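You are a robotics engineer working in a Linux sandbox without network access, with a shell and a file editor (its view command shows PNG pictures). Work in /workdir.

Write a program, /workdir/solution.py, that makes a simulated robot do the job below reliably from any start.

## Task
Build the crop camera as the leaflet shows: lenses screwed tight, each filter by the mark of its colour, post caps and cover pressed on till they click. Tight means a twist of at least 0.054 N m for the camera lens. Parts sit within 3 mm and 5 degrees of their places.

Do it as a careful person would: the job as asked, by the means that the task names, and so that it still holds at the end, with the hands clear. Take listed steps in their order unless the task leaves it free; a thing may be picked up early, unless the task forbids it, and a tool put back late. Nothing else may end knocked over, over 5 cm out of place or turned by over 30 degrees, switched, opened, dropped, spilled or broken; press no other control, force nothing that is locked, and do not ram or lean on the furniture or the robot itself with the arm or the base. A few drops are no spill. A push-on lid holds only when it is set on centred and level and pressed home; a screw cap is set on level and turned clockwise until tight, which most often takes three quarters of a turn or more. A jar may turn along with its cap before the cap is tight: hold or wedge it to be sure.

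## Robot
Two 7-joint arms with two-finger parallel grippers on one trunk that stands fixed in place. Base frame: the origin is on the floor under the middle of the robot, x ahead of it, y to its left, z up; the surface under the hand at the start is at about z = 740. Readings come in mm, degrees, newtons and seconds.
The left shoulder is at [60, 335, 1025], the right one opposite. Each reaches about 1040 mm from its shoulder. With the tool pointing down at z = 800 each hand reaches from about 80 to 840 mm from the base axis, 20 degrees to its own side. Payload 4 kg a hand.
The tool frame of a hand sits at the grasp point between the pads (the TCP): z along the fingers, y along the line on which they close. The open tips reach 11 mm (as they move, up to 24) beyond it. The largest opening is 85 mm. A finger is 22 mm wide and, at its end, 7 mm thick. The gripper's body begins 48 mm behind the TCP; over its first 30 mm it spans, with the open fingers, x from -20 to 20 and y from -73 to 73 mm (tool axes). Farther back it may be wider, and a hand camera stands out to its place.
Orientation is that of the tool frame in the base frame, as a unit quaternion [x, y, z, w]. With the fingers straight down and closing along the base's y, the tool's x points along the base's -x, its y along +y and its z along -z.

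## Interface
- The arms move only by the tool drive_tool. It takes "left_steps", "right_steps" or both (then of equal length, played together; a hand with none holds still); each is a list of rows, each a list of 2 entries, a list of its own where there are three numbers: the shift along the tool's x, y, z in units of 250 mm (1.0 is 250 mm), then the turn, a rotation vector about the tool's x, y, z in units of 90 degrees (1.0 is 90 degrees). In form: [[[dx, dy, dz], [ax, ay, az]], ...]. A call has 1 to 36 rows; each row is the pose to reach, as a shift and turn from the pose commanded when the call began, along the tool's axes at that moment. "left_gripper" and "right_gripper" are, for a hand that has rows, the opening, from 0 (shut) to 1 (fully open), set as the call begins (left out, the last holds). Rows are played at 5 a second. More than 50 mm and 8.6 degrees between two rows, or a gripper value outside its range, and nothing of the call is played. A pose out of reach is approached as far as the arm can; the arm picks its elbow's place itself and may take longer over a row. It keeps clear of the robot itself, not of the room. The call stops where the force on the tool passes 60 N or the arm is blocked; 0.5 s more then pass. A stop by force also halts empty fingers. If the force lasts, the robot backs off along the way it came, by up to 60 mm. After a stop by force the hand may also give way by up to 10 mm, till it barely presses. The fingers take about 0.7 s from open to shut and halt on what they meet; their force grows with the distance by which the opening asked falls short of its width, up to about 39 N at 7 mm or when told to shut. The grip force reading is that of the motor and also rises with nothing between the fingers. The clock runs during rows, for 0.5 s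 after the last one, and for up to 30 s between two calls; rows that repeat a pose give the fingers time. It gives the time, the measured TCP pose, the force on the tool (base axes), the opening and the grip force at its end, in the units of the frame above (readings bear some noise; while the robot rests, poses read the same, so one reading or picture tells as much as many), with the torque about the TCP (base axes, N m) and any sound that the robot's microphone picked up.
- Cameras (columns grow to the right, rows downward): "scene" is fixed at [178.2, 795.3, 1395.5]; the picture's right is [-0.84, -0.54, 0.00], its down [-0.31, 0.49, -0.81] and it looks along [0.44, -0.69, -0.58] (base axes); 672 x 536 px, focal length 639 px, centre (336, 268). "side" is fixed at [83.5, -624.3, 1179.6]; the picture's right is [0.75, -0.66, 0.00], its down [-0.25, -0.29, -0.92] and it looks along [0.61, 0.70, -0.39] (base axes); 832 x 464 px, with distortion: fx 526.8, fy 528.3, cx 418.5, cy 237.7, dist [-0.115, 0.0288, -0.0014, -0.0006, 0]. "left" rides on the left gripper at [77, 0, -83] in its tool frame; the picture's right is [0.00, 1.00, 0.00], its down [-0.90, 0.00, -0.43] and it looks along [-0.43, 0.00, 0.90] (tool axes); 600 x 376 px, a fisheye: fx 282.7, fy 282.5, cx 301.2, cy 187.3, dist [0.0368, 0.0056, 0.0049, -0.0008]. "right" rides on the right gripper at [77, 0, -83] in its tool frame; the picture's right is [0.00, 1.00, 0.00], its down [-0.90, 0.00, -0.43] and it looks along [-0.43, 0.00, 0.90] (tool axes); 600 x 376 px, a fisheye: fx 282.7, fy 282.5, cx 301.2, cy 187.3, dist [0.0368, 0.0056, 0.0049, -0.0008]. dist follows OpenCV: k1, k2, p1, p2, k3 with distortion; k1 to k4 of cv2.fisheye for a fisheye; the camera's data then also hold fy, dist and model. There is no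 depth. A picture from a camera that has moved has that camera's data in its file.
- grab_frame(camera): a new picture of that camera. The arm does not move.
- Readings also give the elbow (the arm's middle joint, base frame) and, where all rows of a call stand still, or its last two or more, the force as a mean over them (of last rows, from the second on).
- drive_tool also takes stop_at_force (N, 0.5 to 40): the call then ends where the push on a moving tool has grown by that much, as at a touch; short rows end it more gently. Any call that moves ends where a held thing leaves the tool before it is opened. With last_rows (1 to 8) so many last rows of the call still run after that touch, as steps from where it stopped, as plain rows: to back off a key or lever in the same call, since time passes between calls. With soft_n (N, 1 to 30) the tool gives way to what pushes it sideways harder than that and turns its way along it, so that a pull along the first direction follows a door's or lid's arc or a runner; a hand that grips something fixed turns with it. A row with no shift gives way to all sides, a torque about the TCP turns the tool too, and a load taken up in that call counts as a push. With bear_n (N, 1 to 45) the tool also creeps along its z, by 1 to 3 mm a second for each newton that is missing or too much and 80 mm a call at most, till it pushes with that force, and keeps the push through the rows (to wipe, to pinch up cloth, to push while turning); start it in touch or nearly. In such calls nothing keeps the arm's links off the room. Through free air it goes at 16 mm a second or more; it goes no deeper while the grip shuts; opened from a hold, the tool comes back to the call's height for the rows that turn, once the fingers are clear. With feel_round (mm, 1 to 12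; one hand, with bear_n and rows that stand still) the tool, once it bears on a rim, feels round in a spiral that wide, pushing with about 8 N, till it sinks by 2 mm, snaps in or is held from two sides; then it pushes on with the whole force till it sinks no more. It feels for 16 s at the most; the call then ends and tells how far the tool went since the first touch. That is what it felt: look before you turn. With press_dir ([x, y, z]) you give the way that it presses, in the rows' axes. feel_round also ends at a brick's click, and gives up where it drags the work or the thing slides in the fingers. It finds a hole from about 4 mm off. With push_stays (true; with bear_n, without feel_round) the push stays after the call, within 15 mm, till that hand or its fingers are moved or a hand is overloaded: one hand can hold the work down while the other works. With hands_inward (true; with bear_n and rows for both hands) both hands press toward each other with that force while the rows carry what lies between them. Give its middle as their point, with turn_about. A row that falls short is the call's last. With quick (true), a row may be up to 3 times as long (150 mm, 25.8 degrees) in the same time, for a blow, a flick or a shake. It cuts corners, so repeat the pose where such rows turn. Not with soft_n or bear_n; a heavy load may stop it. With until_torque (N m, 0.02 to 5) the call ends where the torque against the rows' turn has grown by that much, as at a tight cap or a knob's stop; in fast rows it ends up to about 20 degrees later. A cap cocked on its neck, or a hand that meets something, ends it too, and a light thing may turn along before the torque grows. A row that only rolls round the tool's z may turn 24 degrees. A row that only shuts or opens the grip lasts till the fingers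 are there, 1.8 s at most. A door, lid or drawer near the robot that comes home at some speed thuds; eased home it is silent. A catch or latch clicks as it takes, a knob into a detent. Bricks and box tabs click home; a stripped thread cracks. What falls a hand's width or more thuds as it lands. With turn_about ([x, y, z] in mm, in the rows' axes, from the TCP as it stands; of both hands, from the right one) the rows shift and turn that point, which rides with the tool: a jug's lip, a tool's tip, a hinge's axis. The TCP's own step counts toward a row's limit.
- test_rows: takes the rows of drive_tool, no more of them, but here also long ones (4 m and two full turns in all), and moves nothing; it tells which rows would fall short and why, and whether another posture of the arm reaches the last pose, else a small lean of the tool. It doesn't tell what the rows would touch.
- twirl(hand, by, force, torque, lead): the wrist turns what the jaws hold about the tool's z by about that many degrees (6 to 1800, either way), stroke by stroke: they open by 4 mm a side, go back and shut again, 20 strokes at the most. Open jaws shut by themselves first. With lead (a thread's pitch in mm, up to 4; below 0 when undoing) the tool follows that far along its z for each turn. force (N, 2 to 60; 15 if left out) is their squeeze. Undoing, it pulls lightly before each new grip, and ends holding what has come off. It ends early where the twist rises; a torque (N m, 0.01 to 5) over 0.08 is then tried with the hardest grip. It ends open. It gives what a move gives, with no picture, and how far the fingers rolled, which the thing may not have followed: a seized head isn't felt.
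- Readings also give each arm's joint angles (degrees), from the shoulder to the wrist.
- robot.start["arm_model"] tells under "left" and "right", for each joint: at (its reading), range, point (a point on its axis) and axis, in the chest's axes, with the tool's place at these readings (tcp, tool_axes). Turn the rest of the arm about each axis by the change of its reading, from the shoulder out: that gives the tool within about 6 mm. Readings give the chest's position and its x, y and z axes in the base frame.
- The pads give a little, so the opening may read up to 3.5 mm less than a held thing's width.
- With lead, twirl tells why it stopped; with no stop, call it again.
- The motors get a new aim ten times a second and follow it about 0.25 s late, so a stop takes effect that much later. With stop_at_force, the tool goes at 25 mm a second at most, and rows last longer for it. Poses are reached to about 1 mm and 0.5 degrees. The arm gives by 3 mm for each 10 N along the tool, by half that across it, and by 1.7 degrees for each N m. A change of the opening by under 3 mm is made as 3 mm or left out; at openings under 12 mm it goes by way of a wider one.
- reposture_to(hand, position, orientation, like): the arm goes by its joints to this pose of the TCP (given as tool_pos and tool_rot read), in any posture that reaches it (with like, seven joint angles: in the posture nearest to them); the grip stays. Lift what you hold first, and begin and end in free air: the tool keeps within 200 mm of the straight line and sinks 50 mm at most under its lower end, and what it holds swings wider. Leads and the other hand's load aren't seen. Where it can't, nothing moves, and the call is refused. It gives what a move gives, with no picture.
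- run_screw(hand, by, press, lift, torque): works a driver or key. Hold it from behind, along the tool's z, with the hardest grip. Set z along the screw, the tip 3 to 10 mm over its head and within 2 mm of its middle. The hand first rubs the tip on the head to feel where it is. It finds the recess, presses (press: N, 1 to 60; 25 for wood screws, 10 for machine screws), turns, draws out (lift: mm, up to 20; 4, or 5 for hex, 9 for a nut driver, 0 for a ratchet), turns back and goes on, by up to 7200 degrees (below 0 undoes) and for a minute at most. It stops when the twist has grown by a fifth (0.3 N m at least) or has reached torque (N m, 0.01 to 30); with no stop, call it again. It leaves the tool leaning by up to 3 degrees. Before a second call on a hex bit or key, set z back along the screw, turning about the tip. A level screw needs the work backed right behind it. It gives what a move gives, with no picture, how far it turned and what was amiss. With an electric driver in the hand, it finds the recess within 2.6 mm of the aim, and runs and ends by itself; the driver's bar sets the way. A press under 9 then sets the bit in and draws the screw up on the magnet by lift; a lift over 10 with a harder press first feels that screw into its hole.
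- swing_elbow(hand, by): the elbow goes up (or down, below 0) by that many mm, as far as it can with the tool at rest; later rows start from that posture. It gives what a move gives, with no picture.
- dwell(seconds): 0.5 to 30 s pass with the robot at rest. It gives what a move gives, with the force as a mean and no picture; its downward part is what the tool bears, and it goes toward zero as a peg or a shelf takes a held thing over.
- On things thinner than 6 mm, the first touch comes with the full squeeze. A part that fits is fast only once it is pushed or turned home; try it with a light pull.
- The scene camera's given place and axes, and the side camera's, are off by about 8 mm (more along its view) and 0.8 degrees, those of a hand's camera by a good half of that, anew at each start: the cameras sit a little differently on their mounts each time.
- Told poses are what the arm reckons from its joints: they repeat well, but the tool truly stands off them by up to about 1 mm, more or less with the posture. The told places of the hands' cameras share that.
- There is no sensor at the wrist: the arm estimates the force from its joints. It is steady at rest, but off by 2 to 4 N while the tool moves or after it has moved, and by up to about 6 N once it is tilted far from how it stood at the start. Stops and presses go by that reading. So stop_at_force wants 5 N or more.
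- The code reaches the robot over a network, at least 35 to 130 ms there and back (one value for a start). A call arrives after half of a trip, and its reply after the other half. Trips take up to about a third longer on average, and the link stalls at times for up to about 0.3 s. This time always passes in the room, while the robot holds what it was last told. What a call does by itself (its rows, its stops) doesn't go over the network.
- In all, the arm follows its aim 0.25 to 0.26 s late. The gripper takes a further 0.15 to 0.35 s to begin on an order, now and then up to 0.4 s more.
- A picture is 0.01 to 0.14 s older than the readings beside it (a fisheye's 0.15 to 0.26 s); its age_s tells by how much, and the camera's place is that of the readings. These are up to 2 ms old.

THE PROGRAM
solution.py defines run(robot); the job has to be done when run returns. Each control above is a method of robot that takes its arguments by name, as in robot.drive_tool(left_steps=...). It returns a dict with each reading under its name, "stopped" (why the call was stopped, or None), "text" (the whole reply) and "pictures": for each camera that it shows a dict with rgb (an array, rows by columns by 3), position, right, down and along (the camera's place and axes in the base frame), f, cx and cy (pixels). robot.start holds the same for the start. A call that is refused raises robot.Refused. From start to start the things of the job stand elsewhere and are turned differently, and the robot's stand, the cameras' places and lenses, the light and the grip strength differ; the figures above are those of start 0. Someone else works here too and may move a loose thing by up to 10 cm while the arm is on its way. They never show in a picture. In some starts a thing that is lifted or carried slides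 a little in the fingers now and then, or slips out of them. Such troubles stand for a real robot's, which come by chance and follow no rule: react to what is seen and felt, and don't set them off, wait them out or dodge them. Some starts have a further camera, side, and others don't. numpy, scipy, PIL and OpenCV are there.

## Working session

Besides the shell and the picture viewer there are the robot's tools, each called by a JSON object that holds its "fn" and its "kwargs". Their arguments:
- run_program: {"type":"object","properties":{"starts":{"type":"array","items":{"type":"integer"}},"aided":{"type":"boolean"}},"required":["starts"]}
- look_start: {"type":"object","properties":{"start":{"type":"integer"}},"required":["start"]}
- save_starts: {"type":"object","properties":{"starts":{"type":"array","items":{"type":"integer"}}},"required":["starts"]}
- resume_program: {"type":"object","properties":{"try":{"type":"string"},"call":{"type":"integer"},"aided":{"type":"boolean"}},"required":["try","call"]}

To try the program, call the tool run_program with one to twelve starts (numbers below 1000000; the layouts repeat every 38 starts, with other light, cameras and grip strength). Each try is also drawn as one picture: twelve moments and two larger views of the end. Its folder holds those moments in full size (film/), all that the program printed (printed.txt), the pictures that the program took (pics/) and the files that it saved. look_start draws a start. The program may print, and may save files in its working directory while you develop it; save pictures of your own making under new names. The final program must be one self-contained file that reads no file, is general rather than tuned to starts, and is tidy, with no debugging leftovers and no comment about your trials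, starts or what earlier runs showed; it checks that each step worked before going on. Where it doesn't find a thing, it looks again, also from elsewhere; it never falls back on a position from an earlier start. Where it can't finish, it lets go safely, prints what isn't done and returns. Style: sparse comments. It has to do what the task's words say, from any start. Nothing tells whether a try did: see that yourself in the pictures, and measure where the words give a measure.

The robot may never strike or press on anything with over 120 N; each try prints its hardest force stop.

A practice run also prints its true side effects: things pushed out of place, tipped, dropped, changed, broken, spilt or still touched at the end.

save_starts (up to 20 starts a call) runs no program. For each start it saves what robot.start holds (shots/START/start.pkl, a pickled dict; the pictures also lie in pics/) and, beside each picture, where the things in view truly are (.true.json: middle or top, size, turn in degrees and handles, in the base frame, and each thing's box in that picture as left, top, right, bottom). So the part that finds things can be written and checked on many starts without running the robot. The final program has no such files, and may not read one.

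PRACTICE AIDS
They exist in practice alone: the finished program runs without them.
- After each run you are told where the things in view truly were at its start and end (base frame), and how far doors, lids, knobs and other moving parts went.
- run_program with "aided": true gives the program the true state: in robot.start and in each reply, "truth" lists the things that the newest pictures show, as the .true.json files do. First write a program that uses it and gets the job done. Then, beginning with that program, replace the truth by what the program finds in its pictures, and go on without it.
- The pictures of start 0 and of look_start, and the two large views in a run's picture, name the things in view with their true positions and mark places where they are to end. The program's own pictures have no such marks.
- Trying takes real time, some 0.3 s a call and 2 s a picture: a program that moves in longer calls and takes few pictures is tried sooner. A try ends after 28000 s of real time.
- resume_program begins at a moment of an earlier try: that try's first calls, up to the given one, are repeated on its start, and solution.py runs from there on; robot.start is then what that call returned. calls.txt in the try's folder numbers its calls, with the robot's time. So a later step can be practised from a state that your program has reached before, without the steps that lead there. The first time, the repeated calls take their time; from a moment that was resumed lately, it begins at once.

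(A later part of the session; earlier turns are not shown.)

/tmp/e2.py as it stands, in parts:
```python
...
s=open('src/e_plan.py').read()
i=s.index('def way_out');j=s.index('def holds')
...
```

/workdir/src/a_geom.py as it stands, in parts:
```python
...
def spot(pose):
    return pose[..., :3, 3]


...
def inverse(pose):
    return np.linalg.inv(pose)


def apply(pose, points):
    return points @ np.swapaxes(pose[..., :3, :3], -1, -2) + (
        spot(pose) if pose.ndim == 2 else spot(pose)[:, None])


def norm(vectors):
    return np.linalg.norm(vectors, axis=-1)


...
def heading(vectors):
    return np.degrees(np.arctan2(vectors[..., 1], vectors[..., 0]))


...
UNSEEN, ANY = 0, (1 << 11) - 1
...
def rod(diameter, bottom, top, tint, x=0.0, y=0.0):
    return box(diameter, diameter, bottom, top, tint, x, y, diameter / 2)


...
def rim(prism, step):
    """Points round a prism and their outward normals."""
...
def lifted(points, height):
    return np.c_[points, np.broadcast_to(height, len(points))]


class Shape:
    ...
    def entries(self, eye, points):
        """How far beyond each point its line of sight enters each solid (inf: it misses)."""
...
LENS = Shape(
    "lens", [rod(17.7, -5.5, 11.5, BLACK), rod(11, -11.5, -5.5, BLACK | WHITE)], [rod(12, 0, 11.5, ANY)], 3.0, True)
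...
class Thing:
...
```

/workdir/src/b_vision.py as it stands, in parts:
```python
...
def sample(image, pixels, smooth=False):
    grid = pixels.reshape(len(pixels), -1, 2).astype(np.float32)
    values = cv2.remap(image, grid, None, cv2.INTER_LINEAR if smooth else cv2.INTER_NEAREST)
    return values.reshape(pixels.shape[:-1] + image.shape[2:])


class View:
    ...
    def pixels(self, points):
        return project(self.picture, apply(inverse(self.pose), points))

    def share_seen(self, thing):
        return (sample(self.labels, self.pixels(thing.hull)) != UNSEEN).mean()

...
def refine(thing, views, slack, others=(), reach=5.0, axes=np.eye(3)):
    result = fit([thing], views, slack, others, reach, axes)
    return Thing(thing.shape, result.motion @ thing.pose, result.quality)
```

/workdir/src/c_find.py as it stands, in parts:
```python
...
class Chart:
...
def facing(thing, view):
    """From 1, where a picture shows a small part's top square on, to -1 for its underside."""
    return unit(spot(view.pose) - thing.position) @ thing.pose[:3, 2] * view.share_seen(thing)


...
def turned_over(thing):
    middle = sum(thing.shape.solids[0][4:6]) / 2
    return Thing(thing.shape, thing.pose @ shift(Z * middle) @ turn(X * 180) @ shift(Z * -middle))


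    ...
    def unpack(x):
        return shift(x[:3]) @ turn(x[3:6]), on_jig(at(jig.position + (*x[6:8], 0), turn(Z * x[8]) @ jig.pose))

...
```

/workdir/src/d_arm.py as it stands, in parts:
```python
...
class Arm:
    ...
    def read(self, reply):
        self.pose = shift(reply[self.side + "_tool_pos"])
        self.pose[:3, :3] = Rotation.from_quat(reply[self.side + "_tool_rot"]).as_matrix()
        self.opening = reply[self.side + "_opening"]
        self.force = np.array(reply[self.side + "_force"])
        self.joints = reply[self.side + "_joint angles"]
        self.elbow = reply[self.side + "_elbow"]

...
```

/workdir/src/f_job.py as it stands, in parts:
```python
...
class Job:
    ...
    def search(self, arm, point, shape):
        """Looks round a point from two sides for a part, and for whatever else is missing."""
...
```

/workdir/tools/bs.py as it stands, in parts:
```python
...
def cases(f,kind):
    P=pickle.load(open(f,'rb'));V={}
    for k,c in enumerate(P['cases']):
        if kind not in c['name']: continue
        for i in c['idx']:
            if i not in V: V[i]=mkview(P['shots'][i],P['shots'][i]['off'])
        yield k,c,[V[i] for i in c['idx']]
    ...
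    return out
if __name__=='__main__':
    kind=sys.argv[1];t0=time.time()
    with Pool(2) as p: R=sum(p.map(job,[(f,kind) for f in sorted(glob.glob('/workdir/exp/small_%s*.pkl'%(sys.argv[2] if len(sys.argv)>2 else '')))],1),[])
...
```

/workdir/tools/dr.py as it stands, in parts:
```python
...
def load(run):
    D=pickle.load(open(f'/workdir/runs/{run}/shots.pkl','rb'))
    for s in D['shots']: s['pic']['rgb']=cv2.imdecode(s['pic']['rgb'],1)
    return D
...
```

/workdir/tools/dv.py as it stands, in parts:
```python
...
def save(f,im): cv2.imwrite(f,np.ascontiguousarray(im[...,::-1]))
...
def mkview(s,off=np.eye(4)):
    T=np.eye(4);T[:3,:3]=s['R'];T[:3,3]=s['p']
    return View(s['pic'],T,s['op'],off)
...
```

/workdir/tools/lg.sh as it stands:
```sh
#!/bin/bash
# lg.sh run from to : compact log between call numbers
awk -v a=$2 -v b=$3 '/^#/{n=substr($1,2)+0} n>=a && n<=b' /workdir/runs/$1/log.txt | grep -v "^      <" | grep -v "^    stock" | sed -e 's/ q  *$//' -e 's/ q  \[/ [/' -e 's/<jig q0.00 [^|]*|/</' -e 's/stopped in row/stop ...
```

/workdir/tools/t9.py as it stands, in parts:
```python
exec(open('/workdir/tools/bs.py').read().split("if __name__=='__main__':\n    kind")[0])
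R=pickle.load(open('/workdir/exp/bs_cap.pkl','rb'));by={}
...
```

```bash
cd /workdir && bash tools/lg.sh 021_start36 306 345 160 | grep -v "attempt/move\|take_lens/move\|    work"; echo =====; bash tools/lg.sh 021_start34 314 320 160;  bash tools/lg.sh 021_start34 378 398 160 | grep -v look_around
```

```text
#306 563s l attempt/spin 12 [610.9,81.4,808.6 yaw 0 tilt 0 roll 0] F -0,1,-1 op 17.6 q 0,66,-60,67,55,74,124 e1198 T-0.17 
#307 564s l attempt/grip 1 [610.9,81.0,808.8 yaw 0 tilt 0 roll -0] F 1,1,-1 op 22.9   
#309 567s l attempt/spin 6 [610.1,80.6,821.1 yaw 130 tilt 0 roll 0] F -1,1,-3 op 22.9 q 41,55,36,69,-32,66,46 e1263 T-0.05 
#311 569s l take_lens/creep 4 [610.6,80.5,807.9 yaw 130 tilt 0 roll 0] F 0,1,-2 op 22.9   
#312 583s l persist/attempt 0 [610.3,81.4,809.1 yaw 58 tilt 0 roll -0] F 0,1,-1 op 26.5  T-0.06 ['fingers rolled: 67.0', 'strokes: 3', 'stopped: the twist at th
    plan 0 inf None None 
    plan 5 14.51 left [612.8,-55.0,767.8 yaw 81 tilt 8 roll 0] 
#314 589s l look_at/travel 18 [588.4,-51.4,821.9 yaw 171 tilt 14 roll 2] F 0,2,-1 op 85.1 q 37,74,30,21,-35,101,-18 e1138  
    update <red filter q0.80 554.0,-65.3,745.9 t0 y27 | ERR 0.0,-0.3,-0.1 t0 y106> S62
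    update <lens q0.42 609.0,-64.3,748.7 t90 y111 | ERR -0.0,-0.3,-0.3 t90 y112> S62
    evidence 0.44 
#316 592s l look_at/travel 11 [597.9,-43.5,823.1 yaw 111 tilt 15 roll -2] F -0,-0,-2 op 85.1 q 44,75,35,20,-23,100,37 e1133  
    update <red filter q0.76 553.7,-64.9,745.9 t0 y2 | ERR -0.3,0.1,-0.1 t0 y106> S63
    update <lens q0.36 611.3,-69.3,748.6 t90 y-67 | ERR 2.3,-5.3,-0.4 t90 y112> S63
    evidence 0.41 
    plan 0 16.12 right [604.8,-53.8,768.4 yaw 113 tilt 35 roll 0] 
    plan 5 15.84 left [604.5,-53.1,768.0 yaw -67 tilt 30 roll -0] 
#318 597s l park/travel 17 [381.3,450.3,1000.3 yaw 170 tilt 0 roll -0] F -1,0,-1 op 85.1 q 34,12,66,109,-12,67,46 e1435  
#319 601s r approach/travel 15 [604.7,-53.9,799.3 yaw 113 tilt 35 roll 0] F 2,-2,2 op 85.1 q 61,70,48,58,-10,71,-99 e1167  
    update <lens q0.38 611.2,-69.7,748.7 t90 y-68 | ERR 2.2,-5.7,-0.3 t90 y112> S64
    evidence 0.47 
#321 603s r pick/grip 1 [604.7,-53.9,799.4 yaw 113 tilt 35 roll 0] F 2,-2,2 op 28.1   
#322 604s r pick/move 2 [605.0,-54.6,789.5 yaw 112 tilt 35 roll -0] F 2,-1,2 op 28.1   
#323 606s r pick/creep 8 [604.8,-53.4,767.6 yaw 112 tilt 35 roll -0] F 1,-0,2 op 28.1   
#324 607s r pick/grip 1 [604.8,-54.0,767.6 yaw 112 tilt 35 roll -0] F 1,-0,2 op 18.0   
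#325 609s r bring/pick 7 [605.0,-53.7,806.0 yaw 112 tilt 35 roll -0] F 0,-2,2 op 18.0   
    load <lens q0.29 611.9,-70.0,787.3 t90 y-68 | ERR 2.9,-6.0,-0.7 t90 y-163> change 0.79,-0.04,0.32 S65
    goal 4.03 [610.2,23.9,802.4 yaw 90 tilt 55 roll -0] 
#327 613s r line_up/travel 15 [610.5,24.4,827.1 yaw 90 tilt 55 roll 0] F 2,-0,1 op 18.0 q 10,58,-1,82,-72,57,-48 e1246  
    load <lens q0.57 610.7,43.0,809.4 t0 y95 | ERR 0.7,-0.0,-6.6 t179 y-90> change 0.86,-0.05,0.23 S66
#329 615s r line_up/move 4 [610.6,23.2,811.7 yaw 90 tilt 55 roll 0] F 1,0,2 op 18.0   
    load <lens q0.24 610.7,41.8,793.8 t0 y99 | ERR 0.7,-0.2,-6.2 t179 y-90> change 0.16,0.02,0.07 S67
#331 616s r line_up/move 3 [610.2,23.0,809.7 yaw 90 tilt 55 roll 0] F 1,1,2 op 18.0   
#332 618s r set_in/creep 7 [610.7,23.6,799.7 yaw 90 tilt 55 roll -0] F 1,1,4 op 18.0   
    down -3.56 
#333 619s r let_go/grip 1 [609.7,24.1,797.9 yaw 90 tilt 55 roll 0] F 1,2,3 op 25.6   
#334 621s r bring/let_go 5 [609.8,23.7,843.1 yaw 90 tilt 55 roll -0] F -0,-0,2 op 25.6   
#335 623s r check_seat/move 5 [609.9,23.8,843.1 yaw 90 tilt 55 roll -0] F -0,-0,2 op 84.8   
    check <lens q0.00 610.3,41.5,786.2 t9 y-91 | ERR 0.3,-0.5,-1.8 t180 y-90> 0.48,-0.27,0.68 0.31 S68
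    UNSURE 
#337 626s r look_at/travel 12 [588.1,92.9,836.4 yaw 113 tilt 14 roll -0] F -1,0,1 op 84.8 q 53,69,35,32,-19,87,-103 e1172  
    check <lens q0.31 611.3,41.8,784.0 t1 y119 | ERR 1.3,-0.2,-4.0 t180 y-90> 0.61,-1.05,-1.55 1.00 S69
#339 631s r park/travel 18 [381.2,-451.0,998.7 yaw 49 tilt 0 roll 0] F 2,-0,2 op 84.8 q 34,13,66,108,-13,67,-94 e1434  
#340 632s r travel/move 3 [380.1,-449.5,999.4 yaw 49 tilt 0 roll 0] F 1,-0,1 op 84.8   
#341 636s l attempt/travel 15 [610.1,42.1,841.3 yaw -108 tilt 0 roll -0] F -1,1,-1 op 50.0 q 52,64,63,63,-54,81,-70 e1206  
#345 639s l take_lens/creep 4 [609.6,41.6,811.5 yaw -108 tilt 0 roll 0] F 0,1,-2 op 23.9   
=====
#314 580s l take_lens/move 1 [610.2,80.3,821.6 yaw 130 tilt 0 roll -0] F 2,-0,-1 op 22.9   
#315 582s l take_lens/creep 4 [610.5,79.8,809.1 yaw 130 tilt 0 roll -0] F 2,-2,0 op 22.9   
#316 596s l persist/attempt 0 [610.3,79.4,809.5 yaw 56 tilt 0 roll -0] F 2,-1,0 op 27.3  T-0.08 ['fingers rolled: 67.0', 'strokes: 3', 'stopped: the twist at th
#317 597s l attempt/move 1 [610.0,79.8,823.5 yaw 56 tilt 0 roll -0] F 2,-1,-0 op 27.3   
    plan 0 inf None None 
    plan 5 inf None None 
    TROUBLE no way to take the lens 
#318 598s l recover/grip 1 [610.2,79.7,823.5 yaw 56 tilt 0 roll -0] F 2,-1,0 op 33.3   
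#319 599s l recover/move 4 [609.9,79.4,864.2 yaw 56 tilt 0 roll -0] F 2,-3,0 op 33.3   
#320 601s l look_around/travel 7 [529.3,189.6,943.2 yaw 20 tilt 12 roll 0] F 1,-2,0 op 85.3 q 12,37,-1,75,-6,78,148 e1363  
    update <cover q0.68 777.1,-169.2,761.4 t0 y42 | ERR 0.1,-0.2,-0.6 t0 y-138> S86
    update <rack q0.65 609.3,-175.6,749.2 t0 y90> S86
    update <tray q0.67 603.1,381.7,746.3 t1 y90> S86
    update <green filter q0.81 354.6,-151.3,746.0 t0 y-23 | ERR -0.4,-0.3,-0.0 t0 y-100> S86
    update <red filter q0.80 426.6,-22.1,746.0 t0 y-16 | ERR -0.4,-0.1,0.0 t0 y67> S86
    update <purple filter q0.78 468.5,-341.2,745.8 t0 y37 | ERR -0.5,-0.2,-0.2 t0 y77> S86
    update <yellow filter q0.74 440.9,-120.4,746.1 t0 y39 | ERR -1.1,-0.4,0.1 t0 y-21> S86
    plan 0 inf None None 
    plan 5 19.88 right [645.0,-218.2,773.3 yaw -145 tilt 15 roll 0] 
#382 743s l park/travel 12 [379.9,450.5,998.9 yaw -145 tilt 0 roll 0] F 2,-2,-1 op 85.3 q 41,17,79,109,-19,69,9 e1425  
#383 746s r look_at/travel 12 [633.4,-202.8,823.1 yaw 124 tilt 18 roll -0] F -2,2,-1 op 85.3 q 25,63,51,62,-56,88,-33 e1212  
    update <lens q0.40 641.5,-214.9,748.6 t90 y125 | ERR -0.5,-1.9,-0.4 t90 y125> S87
    evidence 0.40 
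    plan 0 inf None None 
    plan 5 23.09 right [641.8,-214.7,773.3 yaw -145 tilt 15 roll 0] 
#385 750s r approach/travel 16 [642.6,-214.6,805.0 yaw -145 tilt 15 roll 0] F 0,-1,-0 op 85.3 q 28,67,44,49,-32,88,38 e1186  
    update <lens q0.40 641.0,-214.5,748.5 t90 y126 | ERR -1.0,-1.5,-0.5 t90 y125> S88
    evidence 0.38 
#387 753s r pick/grip 1 [642.7,-214.7,805.2 yaw -145 tilt 15 roll 0] F 0,-1,-0 op 33.3   
#388 754s r pick/move 2 [641.6,-214.3,795.0 yaw -144 tilt 15 roll -0] F 2,1,-0 op 33.3   
#389 756s r pick/creep 8 [641.1,-214.9,773.0 yaw -144 tilt 15 roll -0] F 1,1,-0 op 33.3   
#390 757s r pick/grip 1 [641.2,-214.9,773.3 yaw -144 tilt 15 roll -0] F 1,1,0 op 22.9   
#391 759s r bring/pick 7 [641.3,-214.4,811.1 yaw -144 tilt 15 roll 0] F 0,-0,-0 op 22.9   
    load <lens q0.76 641.8,-214.4,786.0 t90 y126 | ERR -0.2,-0.4,-1.0 t90 y-129> change 0.37,0.27,0.19 S89
    goal inf None 
    goal 11.28 [543.1,-119.7,775.5 yaw 180 tilt 0 roll 0] 
#393 762s r put_down/travel 9 [543.0,-120.6,795.5 yaw -180 tilt 0 roll 0] F 1,0,1 op 22.9 q 51,54,50,90,-46,59,12 e1270  
    load <lens q0.74 549.9,-120.9,771.4 t90 y90 | ERR -0.1,-0.9,-0.6 t90 y-180> change -0.03,0.06,0.04 S90
#395 762s r put_down/move 1 [543.3,-119.9,790.3 yaw -180 tilt 0 roll 0] F 1,1,1 op 22.9   
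#396 765s r put_down/creep 8 [542.9,-120.3,772.1 yaw -180 tilt 0 roll 0] F 1,-0,1 op 22.9   ['stop 8: force']
#397 766s r let_go/grip 1 [543.7,-119.9,772.0 yaw -180 tilt 0 roll 0] F 2,0,0 op 29.9   
#398 767s r put_down/let_go 5 [543.8,-119.2,817.5 yaw -180 tilt 0 roll 0] F 2,-0,-0 op 29.9   
    DETOUR lens 
    plan 0 9.43 right [549.8,-140.2,765.7 yaw -90 tilt 50 roll 0] 
    plan 5 8.33 right [549.8,-137.5,764.9 yaw -90 tilt 55 roll 0] 
```

```bash
cd /workdir && python3 tools/dr.py 021_start36 6 320 62:update 63:update 64:update 69:check && cp v/a.png v/b.png && bash tools/lg.sh 021_start37 378 400 160 | grep -v "look_around\|update <[^l]" | head -14; python3 tools/dr.py 021_start34 3 600 87:raw 88:raw && cp v/a.png v/c.png; S=$(bash tools/lg.sh 021_start37 396 404 | grep "update <lens" | head -2 | grep -o "S[0-9]*$" | tr -d S | sed 's/$/:raw/'); python3 tools/dr.py 021_start37 3 600 $S; python3 -c "
import cv2,numpy as np
b,c,a=[cv2.imread('v/%s.png'%n) for n in 'bca']
w=2400;pad=lambda i:cv2.copyMakeBorder(i,0,0,0,max(0,w-i.shape[1]),0)[:,:w]
cv2.imwrite('v/a.png',np.vstack([pad(b),pad(np.hstack([c[:,:1200],a[:,:1200]]))]))"
```

```text
    plan 0 inf None None 
    plan 5 inf None None 
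    TROUBLE no way to take the lens 
#383 801s l recover/grip 1 [648.7,124.5,915.3 yaw -160 tilt 20 roll 0] F -1,-1,2 op 85.1   
#391 818s l park/travel 11 [379.7,449.5,1000.2 yaw -152 tilt 0 roll -0] F 1,0,-0 op 85.1 q 38,14,73,109,-15,68,11 e1431  
    plan 0 inf None None 
    plan 5 20.69 right [740.7,-337.6,773.2 yaw -33 tilt 8 roll 0] 
#399 841s r look_at/travel 11 [731.7,-355.1,823.5 yaw -123 tilt 18 roll 0] F 0,-1,-0 op 84.7 q 8,76,28,16,-12,99,58 e1122  
    update <lens q0.42 743.0,-339.6,748.6 t90 y-126 | ERR -0.0,-0.6,-0.4 t90 y-124> S94
    evidence 0.43 
    plan 0 inf None None 
    plan 5 21.92 right [743.3,-339.8,772.7 yaw -36 tilt 8 roll 0] 
```

View /workdir/v/a.png

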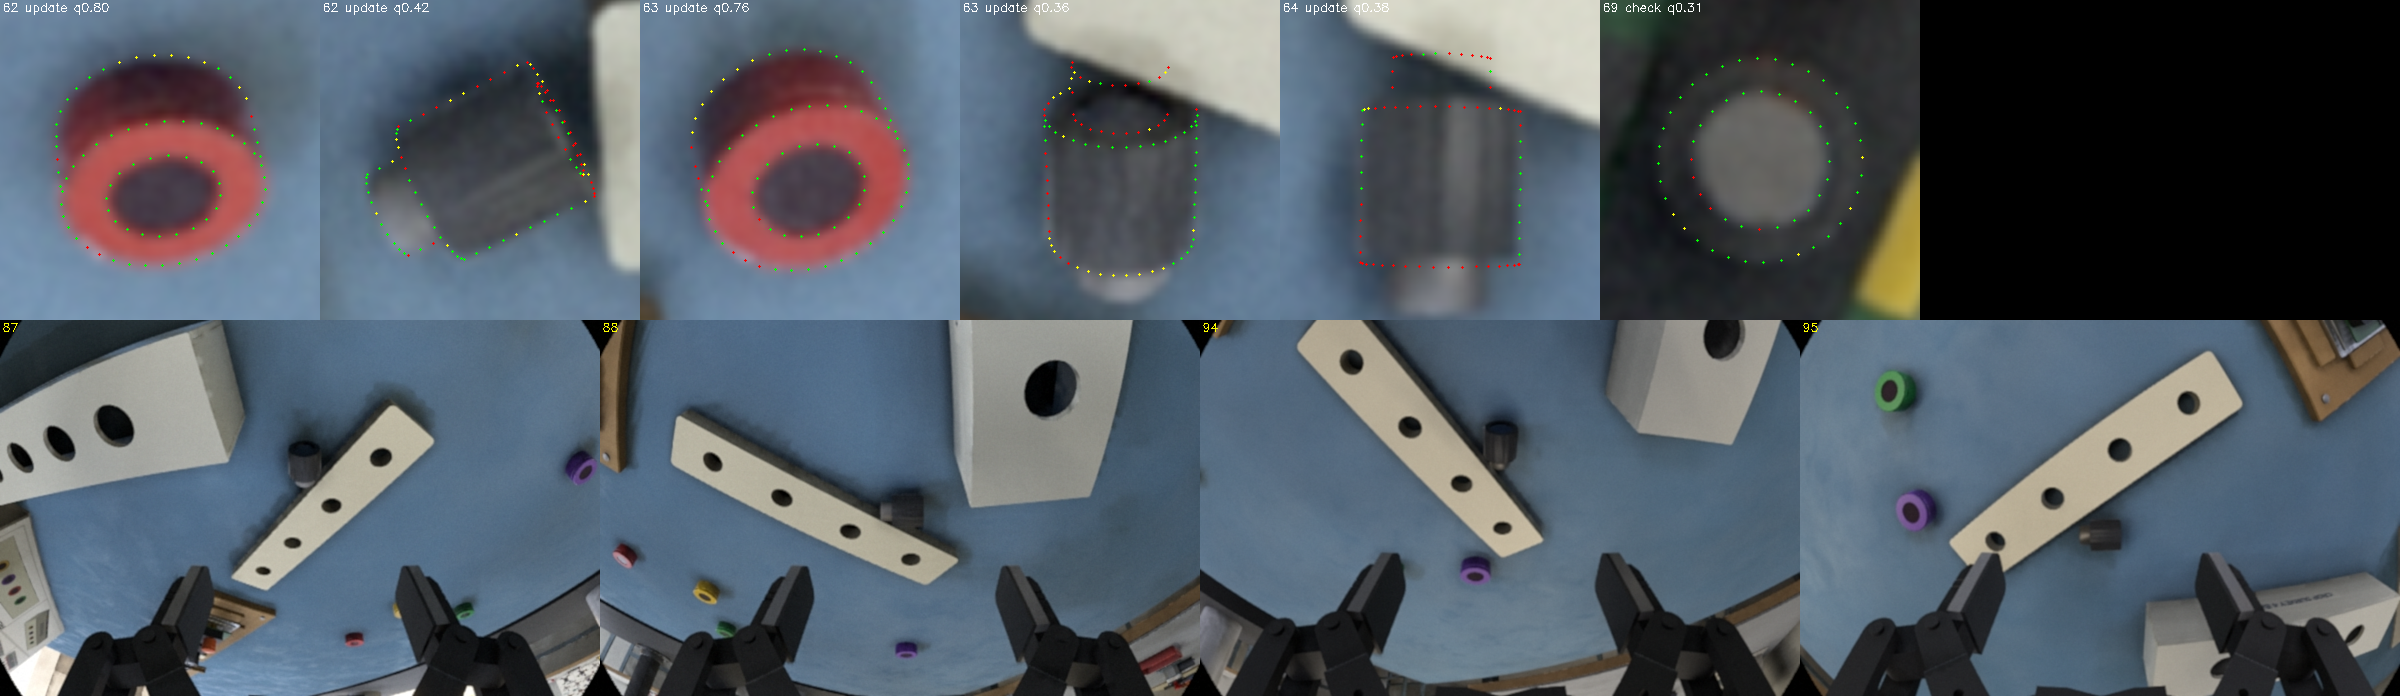

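```bash
cd /workdir && export OMP_NUM_THREADS=1 OPENBLAS_NUM_THREADS=1 && cat tools/mkset.py tools/mkchk.py
```

```text
# mkset.py prefixes : small-part benchmark -> exp/small_<run>.pkl
exec(open('/workdir/tools/dr.py').read().split("if __name__")[0])
def calib(D):
    S=D['shots'][:12];V=[mkview(s) for s in S[:6]]
    jig=find_long(JIG,V,[],table_top(V))
    if jig.pose[:2, 1] @ jig.position[:2] < 0: jig.pose=jig.pose@turn(Z*180)
    return {h:camera_offset([mkview(s) for s in S if s['hand']==h],jig)[0] for h in('left','right')}
KEYS={'post cap':'cap','lens':'camera lens'}
for run in sorted(sum((glob.glob(f'/workdir/runs/{a}*') for a in sys.argv[1:]),[])):
    run=os.path.basename(run);D=load(run);S=D['shots'];off=calib(D);cases=[];seen={}
    for d in D['draws']:
        if d['tag']!='update': continue
        (th,)=unpack(d['things']);i=d['shot']
        if not th.shape.round or i<12: continue
        key=KEYS.get(th.shape.name,'filter');s=S[i]
        ts=sorted([t for t in s['truth'] if key in t['name']],key=lambda t:norm(th.position-t['centre']))
        if not ts or norm(th.position-ts[0]['centre'])>11 or s['tag'] not in('approach','look_at'): continue
        t=ts[0];idx=[i]
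        j=i-1
        while S[j]['tag']=='approach': j-=1
        if S[j]['tag']=='look_at' and (s['tag']=='approach' or s['n']-S[j]['n']<=3) and t in S[j]['truth']: idx.append(j)
        k=(key,tuple(t['centre']),len(idx));seen[k]=seen.get(k,0)+1
        if seen[k]>2: continue
        others=[(n,p,q) for n,p,q in d['others'] if n!=th.shape.name or norm(spot(p)-th.position)>12]
        cases.append(dict(run=run,idx=idx,name=th.shape.name,was=th.pose,truth=t,others=others))
    used={i for c in cases for i in c['idx']}
    pickle.dump(dict(cases=cases,shots={i:dict(S[i],off=off[S[i]['hand']]) for i in used}),open(f'/workdir/exp/small_{run}.pkl','wb'))
    print(run,len(cases),flush=True)
exec(open('/workdir/tools/dr.py').read().split("if __name__")[0])
out=[]
KEY={"board": "board", "lens mount": "mount", "cover": "cover", "post cap": "cap", "lens": "camera lens"}
for run in sorted(sum((glob.glob(f'/workdir/runs/{a}*') for a in sys.argv[1:]),[])):
    run=os.path.basename(run);D=load(run)
    for d in D['draws']:
        if d['tag']!='check': continue
        s=D['shots'][d['shot']];name,pose,q=d['things'][0];others=[o for o in d['others']]
        mine=min((o for o in others if o[0]==name),key=lambda o:norm(spot(o[1])-spot(pose)))
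        others=[o for o in others if o is not mine]
        ts=[t for t in s['truth'] if KEY.get(name,'filter') in t['name']]
        out.append(dict(id='%s:S%d'%(run[1:].replace('_start','s'),d['shot']),shot=s,name=name,seat=mine[1],others=others,truth=ts,q=q))
pickle.dump(out,open('/workdir/exp/checks.pkl','wb'));print(len(out))
```

```bash
cd /workdir && export OMP_NUM_THREADS=1 OPENBLAS_NUM_THREADS=1 && (python3 tools/mkset.py 021 | tr '\n' ' ' &  python3 tools/mkchk.py 018 019 020 021; wait) && python3 tools/bs.py lens | cut -c1-900 && cat > tools/t11.py <<'EOF'
exec(open('/workdir/tools/bs.py').read().split("if __name__=='__main__':\n    kind")[0])
R=pickle.load(open('/workdir/exp/bs_lens.pkl','rb'));by={};F=[]
for r in R: by.setdefault(r['f'],{})[r['k']]=r
circle=rim(rod(2,0,0,ANY),0.5)[0]
def feat(th,v,kind,id):
    f=facing(th,v)
    if abs(f)<0.3: return
    h=np.copysign(11.5,f);inner,outer=(sample(v.rgb,v.pixels(apply(th.pose,lifted(circle*r,h))),True) for r in(3.5,7.5))
    body=sample(v.rgb,v.pixels(apply(th.pose,lifted(circle*5,3))),True)
    F.append((kind,f,np.percentile((inner[:,2]-inner[:,0])/(inner.mean(1)+10),60),np.median(inner.mean(1)),np.median(outer.mean(1)),np.median(body.mean(1))))
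for f in by:
    for k,c,views in cases(f,'lens'):
        r=by[f][k]
        if abs(r['tilt']-r['tt'])<25 and norm(r['e'])<3:
            th=Thing(LENS,r['pose'])
            for v in views:
                feat(th,v,0 if r['tt']<45 else 1 if r['tt']<135 else 2,r['id']);feat(turned_over(th),v,3 if 45<r['tt']<135 else 4,r['id'])
for c in pickle.load(open('/workdir/exp/checks.pkl','rb')):
    if c['name']!='lens': continue
    v=mkview(c['shot'],c['shot']['off']);p=Thing(LENS,c['seat']);t=min(c['truth'],key=lambda t:norm(p.position-t['centre']),default=None)
    if t and norm(p.position-t['centre'])<6: feat(refine(p,[v],(2,2,2,3,3,2),unpack(c['others']),4),v,5 if t['tilt']<20 else 6,c['id'])
F=np.array(F);np.save('/workdir/exp/ends.npy',F)
im=np.full((760,1500,3),255,np.uint8)
for kind,f,b,li,lo,lb in F:
    top=(f>0) if kind in(0,1,2,5) else (f<0) if kind in(3,4) else False   # what really shows
    col=(0,0,255) if top else (0,140,0);wrong=kind in(3,4,6)
    for pane,(y) in enumerate((li/160,li/(lb+1)/4)):
        p=(int(pane*750+150+b*450),int(740-min(y,1)*720))
        (cv2.drawMarker(im,p,(255,0,255) if top else (200,120,0),cv2.MARKER_TILTED_CROSS,7) if wrong else cv2.circle(im,p,3 if kind!=5 else 4,col,-1 if kind!=5 else 1))
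for pane in(0,1):
    for b in(0,.3,.6,.9): cv2.putText(im,str(b),(int(pane*750+150+b*450),755),0,.45,0)
    for y in(.25,.5,.75): cv2.putText(im,str(y*(160,4)[pane]),(pane*750+5,int(740-y*720)),0,.45,0)
cv2.imwrite('/workdir/v/a.png',im)
EOF
python3 tools/t11.py
```

```text
478
021_start23 28 021_start24 26 021_start25 30 021_start27 30 021_start28 27 021_start30 26 021_start31 26 021_start32 35 021_start34 24 021_start35 28 021_start36 31 021_start37 30 lens 613 cases, bad 12 132s
up 210 q pct [0.48 0.54 0.6  0.7  0.82] <.25: 0
lying 378 q pct [0.   0.34 0.43 0.59 0.7 ] <.25: 2
down 13 q pct [0.6  0.6  0.62 0.69 0.77] <.25: 0
19s12:48 q0.27 t90/0 e9 n2 z785; 19s29:7 q0.46 t90/90 e7 n2 z749; 19s29:9 q0.48 t90/90 e6 n2 z749; 19s7:20 q0.29 t90/0 e3 n1 z751; 19s7:23 q0.20 t90/0 e4 n2 z751; 20s14:11 q0.39 t95/90 e5 n1 z749; 20s14:13 q0.40 t90/0 e8 n2 z754; 21s27:19 q0.41 t90/90 e5 n2 z749; 21s28:9 q0.37 t90/90 e7 n1 z749; 21s36:19 q0.32 t90/90 e6 n2 z749; 21s36:20 q0.35 t90/90 e7 n2 z749; 21s37:7 q0.55 t90/90 e6 n1 z749
```

View /workdir/v/a.png

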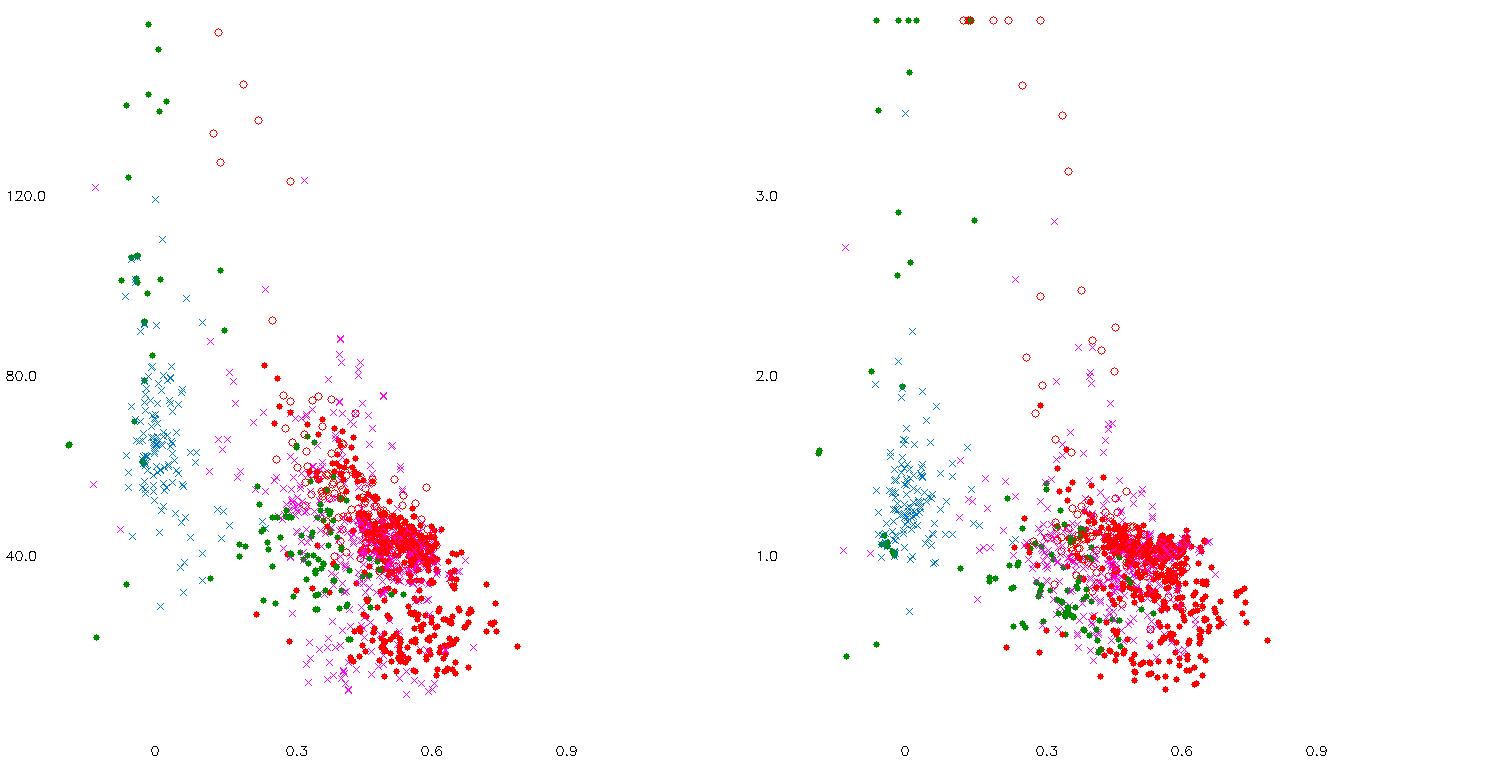

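```bash
cd /workdir && export OMP_NUM_THREADS=1 OPENBLAS_NUM_THREADS=1 && cat > tools/t12.py <<'EOF'
exec(open('/workdir/tools/bs.py').read().split("if __name__=='__main__':\n    kind")[0])
R=pickle.load(open('/workdir/exp/bs_lens.pkl','rb'));by={};F=[]
for r in R: by.setdefault(r['f'],{})[r['k']]=r
def feat(th,v,kind):
    eye=apply(inverse(th.pose),spot(v.pose));a=heading(eye)+np.array([-30,-15,0,15,30])
    pts=np.array([(5.5*np.cos(t),5.5*np.sin(t),z) for t in np.radians(a) for z in(-7,-8,-9,-10)])
    pts=pts[LENS.entries(eye,pts)[:,0]>0]
    if len(pts)<5 or v.share_seen(th)<0.9: return
    c=sample(v.rgb,v.pixels(apply(th.pose,pts)),True)
    body=sample(v.rgb,v.pixels(apply(th.pose,np.array([(8.8*np.cos(t),8.8*np.sin(t),z) for t in np.radians(a) for z in(-2,1,4,7)]))),True)
    F.append((kind,facing(th,v),np.median((c[:,2]-c[:,0])/(c.mean(1)+10)),np.median(c.mean(1)),np.median(body.mean(1))))
for f in by:
    for k,c,views in cases(f,'lens'):
        r=by[f][k]
        if abs(r['tilt']-r['tt'])<25 and norm(r['e'])<3 and 45<r['tt']<135:
            th=Thing(LENS,r['pose'])
            for v in views: feat(th,v,0);feat(turned_over(th),v,1)
im=np.full((760,1500,3),255,np.uint8)
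for kind,f,b,li,lb in F:
    for pane,(y) in enumerate((li/160,li/(lb+1)/4)):
        p=(int(pane*750+150+b*450),int(740-min(y,1)*720))
        (cv2.drawMarker(im,p,(255,0,255) if f<-0.3 else (0,0,255),cv2.MARKER_TILTED_CROSS,7) if kind else cv2.circle(im,p,3,(0,140,0) if f<0.3 else (200,120,0),-1))
for pane in(0,1):
    for b in(0,.3,.6,.9): cv2.putText(im,str(b),(int(pane*750+150+b*450),755),0,.45,0)
    for y in(.25,.5,.75): cv2.putText(im,str(y*(160,4)[pane]),(pane*750+5,int(740-y*720)),0,.45,0)
cv2.imwrite('/workdir/v/a.png',im)
EOF
python3 tools/t12.py
```

```text
(no output)
```

View /workdir/v/a.png

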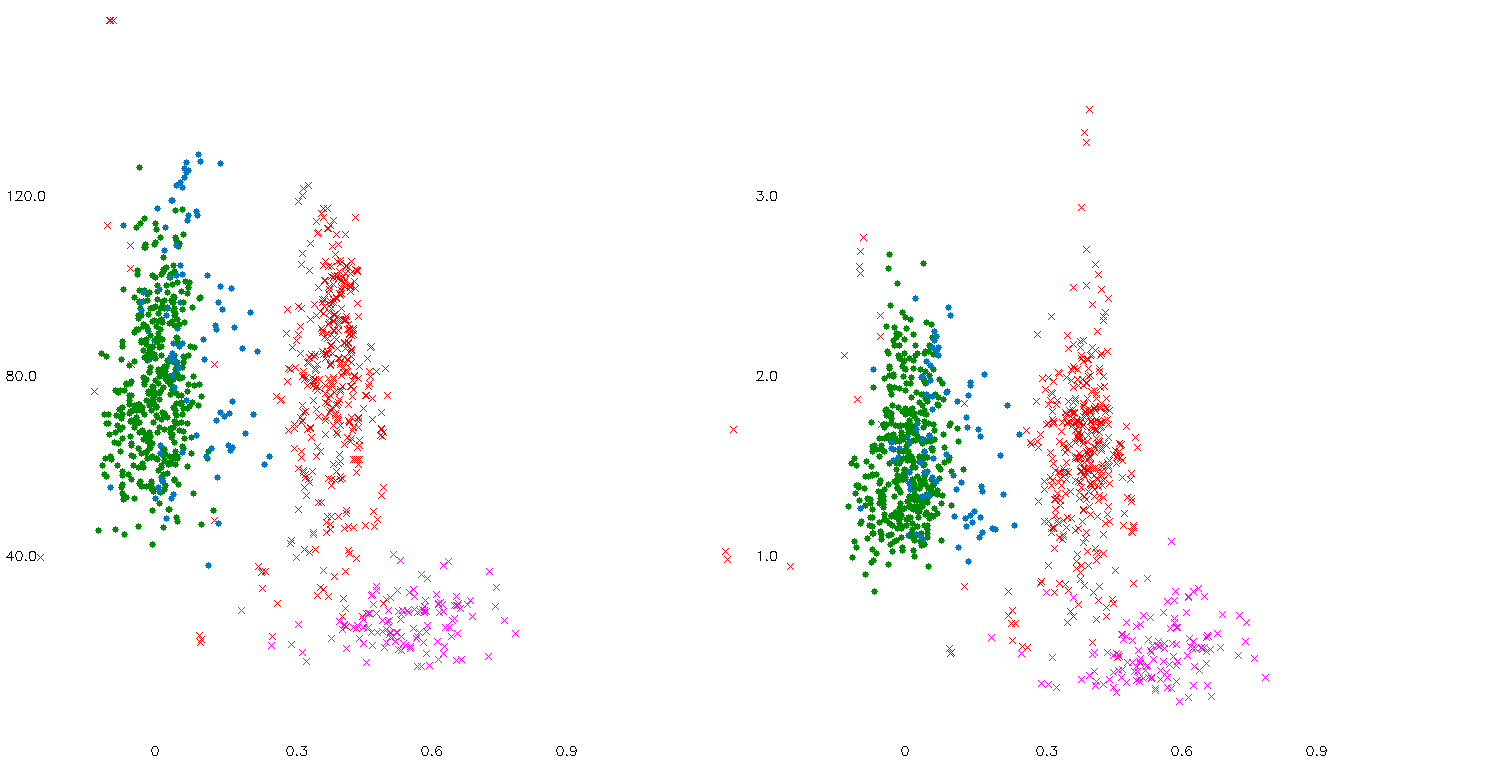

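```bash
cd /workdir && bash tools/lg.sh 021_start25 352 360 150 | grep -v "evidence"; echo ====; bash tools/lg.sh 021_start32 363 371 150| grep -v "evidence"; echo ====; bash tools/lg.sh 021_start27 314 328 150 | grep "update\|plan"; echo ====; bash tools/lg.sh 021_start32 43 52 150; python3 - <<'EOF'
import re,glob,numpy as np,collections
S=collections.defaultdict(list)
for f in sorted(glob.glob('/workdir/runs/02[01]*/log.txt')):
    tilt=0
    for l in open(f):
        m=re.search(r'tilt (\d+) roll',l)
        if l.startswith('#') and m: tilt=int(m.group(1))
        m=re.match(r'\s+load <(cover|board|lens mount) q([\d.]+) \S+ t(\d+) y(\S+) \| ERR (\S+) t(\d+) y(\S+)> change (\S+) S(\d+)',l)
        if m:
            n,q,t,y,e,tt,ty,ch,s=m.groups();e=np.array(e.split(','),float)
            S[n].append((np.linalg.norm(e),abs(int(t)-int(tt)),'%s:S%s tool%d q%s e%s t%s/%s'%(f.split('/')[-2][1:].replace('_start','s'),s,tilt,q,e.round(1).tolist(),t,tt)))
for n,L in S.items():
    print(n,len(L),np.percentile([x[0] for x in L],[50,90]).round(1));print('   ','; '.join(x[2] for x in L if x[0]>2.6 or x[1]>2)[:1800])
EOF
```

```text
#352 686s r look_at/travel 6 [639.2,-280.5,824.1 yaw 56 tilt 18 roll -0] F -1,1,-0 op 85.1 q -12,45,-14,87,-8,39,-116 e1323  
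    update <lens q0.49 628.2,-296.6,748.6 t90 y56 | ERR 0.2,0.4,-0.4 t90 y55> S72
    plan 0 inf None None 
    plan 5 18.45 right [618.0,-300.7,770.3 yaw 56 tilt 16 roll -16] 
#354 689s r approach/travel 6 [611.3,-295.5,801.5 yaw 57 tilt 16 roll -16] F 0,1,0 op 85.1 q 16,42,10,98,8,29,-139 e1337  
    update <lens q0.55 628.2,-296.6,748.6 t90 y57 | ERR 0.2,0.4,-0.4 t90 y55> S73
#356 692s r pick/grip 1 [611.3,-295.5,801.4 yaw 57 tilt 16 roll -16] F 0,1,1 op 28.5   
#357 693s r pick/move 2 [613.1,-297.7,791.2 yaw 57 tilt 16 roll -16] F -1,1,1 op 28.5   
#358 695s r pick/creep 8 [618.1,-301.2,770.9 yaw 57 tilt 16 roll -16] F -1,1,1 op 28.5   
#359 697s r pick/grip 1 [618.2,-301.2,770.9 yaw 57 tilt 16 roll -16] F -2,1,1 op 0.0   
#360 698s r pick/grip 1 [618.2,-301.2,770.9 yaw 57 tilt 16 roll -16] F -2,1,1 op 28.1   
    TROUBLE the lens is not in the fingers 
====
#363 688s r look_at/travel 12 [771.5,-292.1,823.5 yaw 67 tilt 18 roll 0] F 0,-1,0 op 85.1 q 2,64,20,44,-37,72,-95 e1207  
    update <lens q0.52 764.8,-309.9,748.7 t90 y-113 | ERR -0.2,1.1,-0.3 t90 y-113> S74
    plan 0 inf None None 
    plan 5 11.32 right [766.0,-307.1,766.8 yaw 67 tilt 0 roll 0] 
#365 690s r approach/travel 5 [766.0,-307.1,799.1 yaw 67 tilt 0 roll -0] F 0,0,-0 op 85.1 q 8,71,28,31,-27,82,-107 e1158  
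    update <lens q0.53 764.9,-309.9,748.6 t90 y-112 | ERR -0.1,1.1,-0.4 t90 y-113> S75
#367 692s r pick/grip 1 [766.1,-307.0,799.4 yaw 67 tilt 0 roll -0] F 0,0,-0 op 28.0   
#368 694s r pick/move 2 [765.7,-306.5,789.0 yaw 67 tilt 0 roll 0] F 0,-1,-1 op 28.0   
#369 696s r pick/creep 8 [765.8,-306.7,765.8 yaw 67 tilt 0 roll 0] F 1,0,-0 op 28.0   
#370 697s r pick/grip 1 [765.9,-306.6,767.0 yaw 67 tilt 0 roll 0] F 0,0,0 op 0.0   
#371 698s r pick/grip 1 [765.9,-306.6,767.0 yaw 67 tilt 0 roll 0] F 1,0,0 op 28.0   
    TROUBLE the lens is not in the fingers 
====
    plan 0 9.15 right [550.0,-169.9,766.1 yaw -90 tilt 50 roll 0] 
    plan 5 8.71 right [550.0,-163.8,768.5 yaw 90 tilt 35 roll -0] 
    update <lens q0.36 548.4,-149.8,748.2 t90 y91 | ERR 0.4,-0.8,-0.8 t90 y-180> S62
    plan 0 9.16 right [548.8,-169.3,766.0 yaw -89 tilt 50 roll 0] 
    plan 5 8.23 right [548.7,-166.6,765.3 yaw -89 tilt 55 roll 0] 
    update <lens q0.41 551.5,-152.8,748.6 t90 y0 | ERR 3.5,-3.8,-0.4 t90 y-180> S63
    update <lens q0.66 548.0,-149.2,748.7 t90 y91 | ERR 0.0,-0.2,-0.3 t90 y-180> S64
    update <lens q0.35 548.4,-149.6,748.7 t90 y90 | ERR 0.4,-0.6,-0.3 t90 y-180> S65
    plan 0 9.65 right [548.5,-168.1,767.1 yaw -90 tilt 40 roll 0] 
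    plan 5 7.77 right [548.5,-166.6,763.7 yaw -90 tilt 60 roll 0] 
    update <lens q0.46 551.4,-151.8,748.6 t90 y0 | ERR 3.4,-2.8,-0.4 t90 y-180> S66
    update <lens q0.42 554.2,-149.3,748.7 t90 y92 | ERR 6.2,-0.3,-0.3 t90 y-180> S67
    update <lens q0.36 548.4,-149.4,748.6 t90 y91 | ERR 0.4,-0.4,-0.4 t90 y-180> S68
====
#43 99s l set_in/creep 16 [702.4,1.1,799.8 yaw -90 tilt 8 roll -1] F -8,0,2 op 24.3   ['stop 12: force']
    down 6.73 
#44 100s l set_in/creep 6 [693.8,1.1,799.4 yaw -90 tilt 8 roll -3] F -8,2,5 op 6.7   ['stop 1: force']
    down 6.33 
#45 106s l set_in/feel 3 [690.5,2.5,798.8 yaw -90 tilt 8 roll -1] F 0,-0,1 op 6.7   ['the left tool went since the first touch: [-3.2, 1.4, -0.7]', 's
    felt -18.95,-0.69,5.73 
#46 108s l set_in/move 6 [690.7,2.5,842.1 yaw -90 tilt 8 roll -1] F -2,-1,1 op 6.7   
    goal 0.77 [709.4,3.2,793.1 yaw -90 tilt 8 roll 0] 
#47 110s l line_up/travel 3 [709.2,3.1,835.8 yaw -90 tilt 8 roll -1] F 1,0,0 op 6.7 q 26,71,18,23,-25,85,-109 e1159  
#48 111s l travel/move 3 [709.5,3.6,836.0 yaw -90 tilt 8 roll 0] F 1,0,0 op 6.7   
    TROUBLE the board slipped out 
#50 112s l recover/grip 1 [709.5,3.6,836.0 yaw -90 tilt 8 roll 0] F 1,0,0 op 12.8   
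#51 113s l recover/move 4 [709.6,3.2,876.7 yaw -90 tilt 8 roll 0] F -1,-0,0 op 12.8   
#52 115s l look_at/travel 5 [683.0,-44.2,882.4 yaw -92 tilt 14 roll 10] F 0,-0,1 op 85.1 q 41,69,28,20,-13,88,-120 e1171  
board 75 [0.9 1.4]
    21s36:S14 tool18 q0.56 e[-0.1, -0.1, 0.6] t18/23; 21s36:S15 tool0 q0.59 e[-0.2, -0.4, 0.3] t0/5; 21s36:S16 tool1 q0.60 e[-0.1, -0.4, -0.1] t0/5
lens mount 78 [0.8 1.4]
    20s1:S28 tool15 q0.14 e[-0.6, 2.1, 14.3] t2/14; 20s1:S29 tool16 q0.13 e[0.2, -0.3, 8.3] t0/8; 20s1:S50 tool3 q0.63 e[0.7, 0.8, -0.9] t3/0; 20s1:S51 tool1 q0.47 e[0.3, 0.6, -0.3] t0/3; 20s10:S22 tool6 q0.60 e[0.0, 0.1, -0.4] t0/4; 20s10:S23 tool6 q0.61 e[0.4, -0.4, -0.3] t0/4; 20s2:S21 tool5 q0.71 e[-0.5, 1.0, -0.4] t5/0; 20s2:S22 tool0 q0.57 e[-0.1, 0.8, 0.4] t0/5; 20s2:S23 tool0 q0.51 e[-0.2, 0.7, 0.0] t0/5; 21s32:S33 tool17 q0.71 e[-0.4, -0.7, -0.7] t17/21; 21s32:S34 tool1 q0.62 e[-0.2, 0.0, -0.9] t0/3; 21s32:S35 tool1 q0.54 e[-0.2, 0.0, 0.0] t0/3; 21s37:S21 tool13 q0.73 e[0.2, -0.2, 0.7] t8/5; 21s37:S22 tool16 q0.68 e[-0.2, 0.8, -0.6] t0/5; 21s37:S23 tool16 q0.64 e[-0.7, 0.3, -0.5] t0/6
cover 128 [ 4.3 39.3]
    20s10:S105 tool6 q0.54 e[1.7, 0.5, 0.1] t6/0; 20s10:S106 tool1 q0.55 e[1.5, 0.5, -2.1] t1/6; 20s10:S107 tool0 q0.55 e[1.6, -0.2, -1.6] t0/6; 20s14:S221 tool14 q0.55 e[2.0, -1.3, 2.1] t4/0; 20s14:S222 tool18 q0.62 e[1.6, 2.0, 2.5] t3/4; 20s22:S102 tool15 q0.55 e[-11.5, -36.8, 0.3] t0/0; 20s22:S103 tool15 q0.63 e[0.1, -38.6, 0.8] t0/0; 20s22:S104 tool15 q0.60 e[-0.1, -39.1, 0.6] t0/0; 20s22:S105 tool15 q0.60 e[-0.5, -38.0, 7.0] t10/10; 20s22:S106 tool25 q0.62 e[-0.5, -39.1, 0.2] t0/1; 20s22:S107 tool24 q0.65 e[-0.2, -39.3, 1.0] t0/0; 20s22:S108 tool24 q0.19 e[-0.4, -36.0, 2.3] t1/11; 20s22:S109 tool24 q0.14 e[-0.4, -37.4, 2.5] t2/11; 20s22:S110 tool25 q0.67 e[9.2,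 -36.7, 6.6] t9/9; 20s22:S113 tool1 q0.56 e[9.8, -36.6, 1.3] t0/0; 20s22:S114 tool1 q0.55 e[-0.6, -36.9, 1.0] t0/0; 20s22:S115 tool1 q0.56 e[-0.5, -37.5, 1.1] t0/0; 20s22:S116 tool0 q0.58 e[-0.6, -36.3, 7.8] t11/11; 20s22:S117 tool11 q0.57 e[0.9, 38.6, 0.8] t0/0; 20s22:S118 tool11 q0.56 e[0.8, 38.6, 0.7] t0/0; 20s22:S119 tool11 q0.61 e[0.1, 38.4, 6.4] t9/9; 20s22:S120 tool20 q0.60 e[1.0, 39.0, 1.2] t0/0; 20s22:S121 tool20 q0.58 e[-0.2, 38.9, 0.7] t0/0; 20s22:S122 tool20 q0.63 e[10.5, 36.4, 6.0] t9/8; 20s22:S125 tool0 q0.52 e[10.8, 37.1, 1.4] t0/0; 20s22:S126 tool0 q0.53 e[0.0, 39.3, 0.7] t0/0; 20s22:S127 tool0 q0.54 e[0.1, 39.1, 0.7] t0/0; 20s22:S128 tool0 q0.57 e[0.4, 38.4, 8.8] t12/12; 20s22:S129 tool12 q0.58 e[0.4, 39.0, 1.3] t0/0; 20s22:S130 tool12 q0.59 e[0.0, 39.0, 1.2] t0/0; 20s22:S131 tool12 q0.63 e[0.2, 38.5, 8.3] t11/10; 20s22:S132 tool22 q0.60 e[-0.1, 39.0, 0.9] t0/0; 20s22:S133 tool23 q0.63 e[1.1, 39.2, 0.4] t0/1; 20s22:S134 tool22 q0.60 e[11.1, 39.1, 7.1] t9/9; 20s22:S143 tool0 q0.52 e[11.4, 36.8, 1.5] t0/0; 20s22:S144 tool1 q0.52 e[1.2, 38.8, 1.4] t0/0; 20s22:S145 tool0 q0.56 e[0.3, 38.6, 0.5] t0/0;
```

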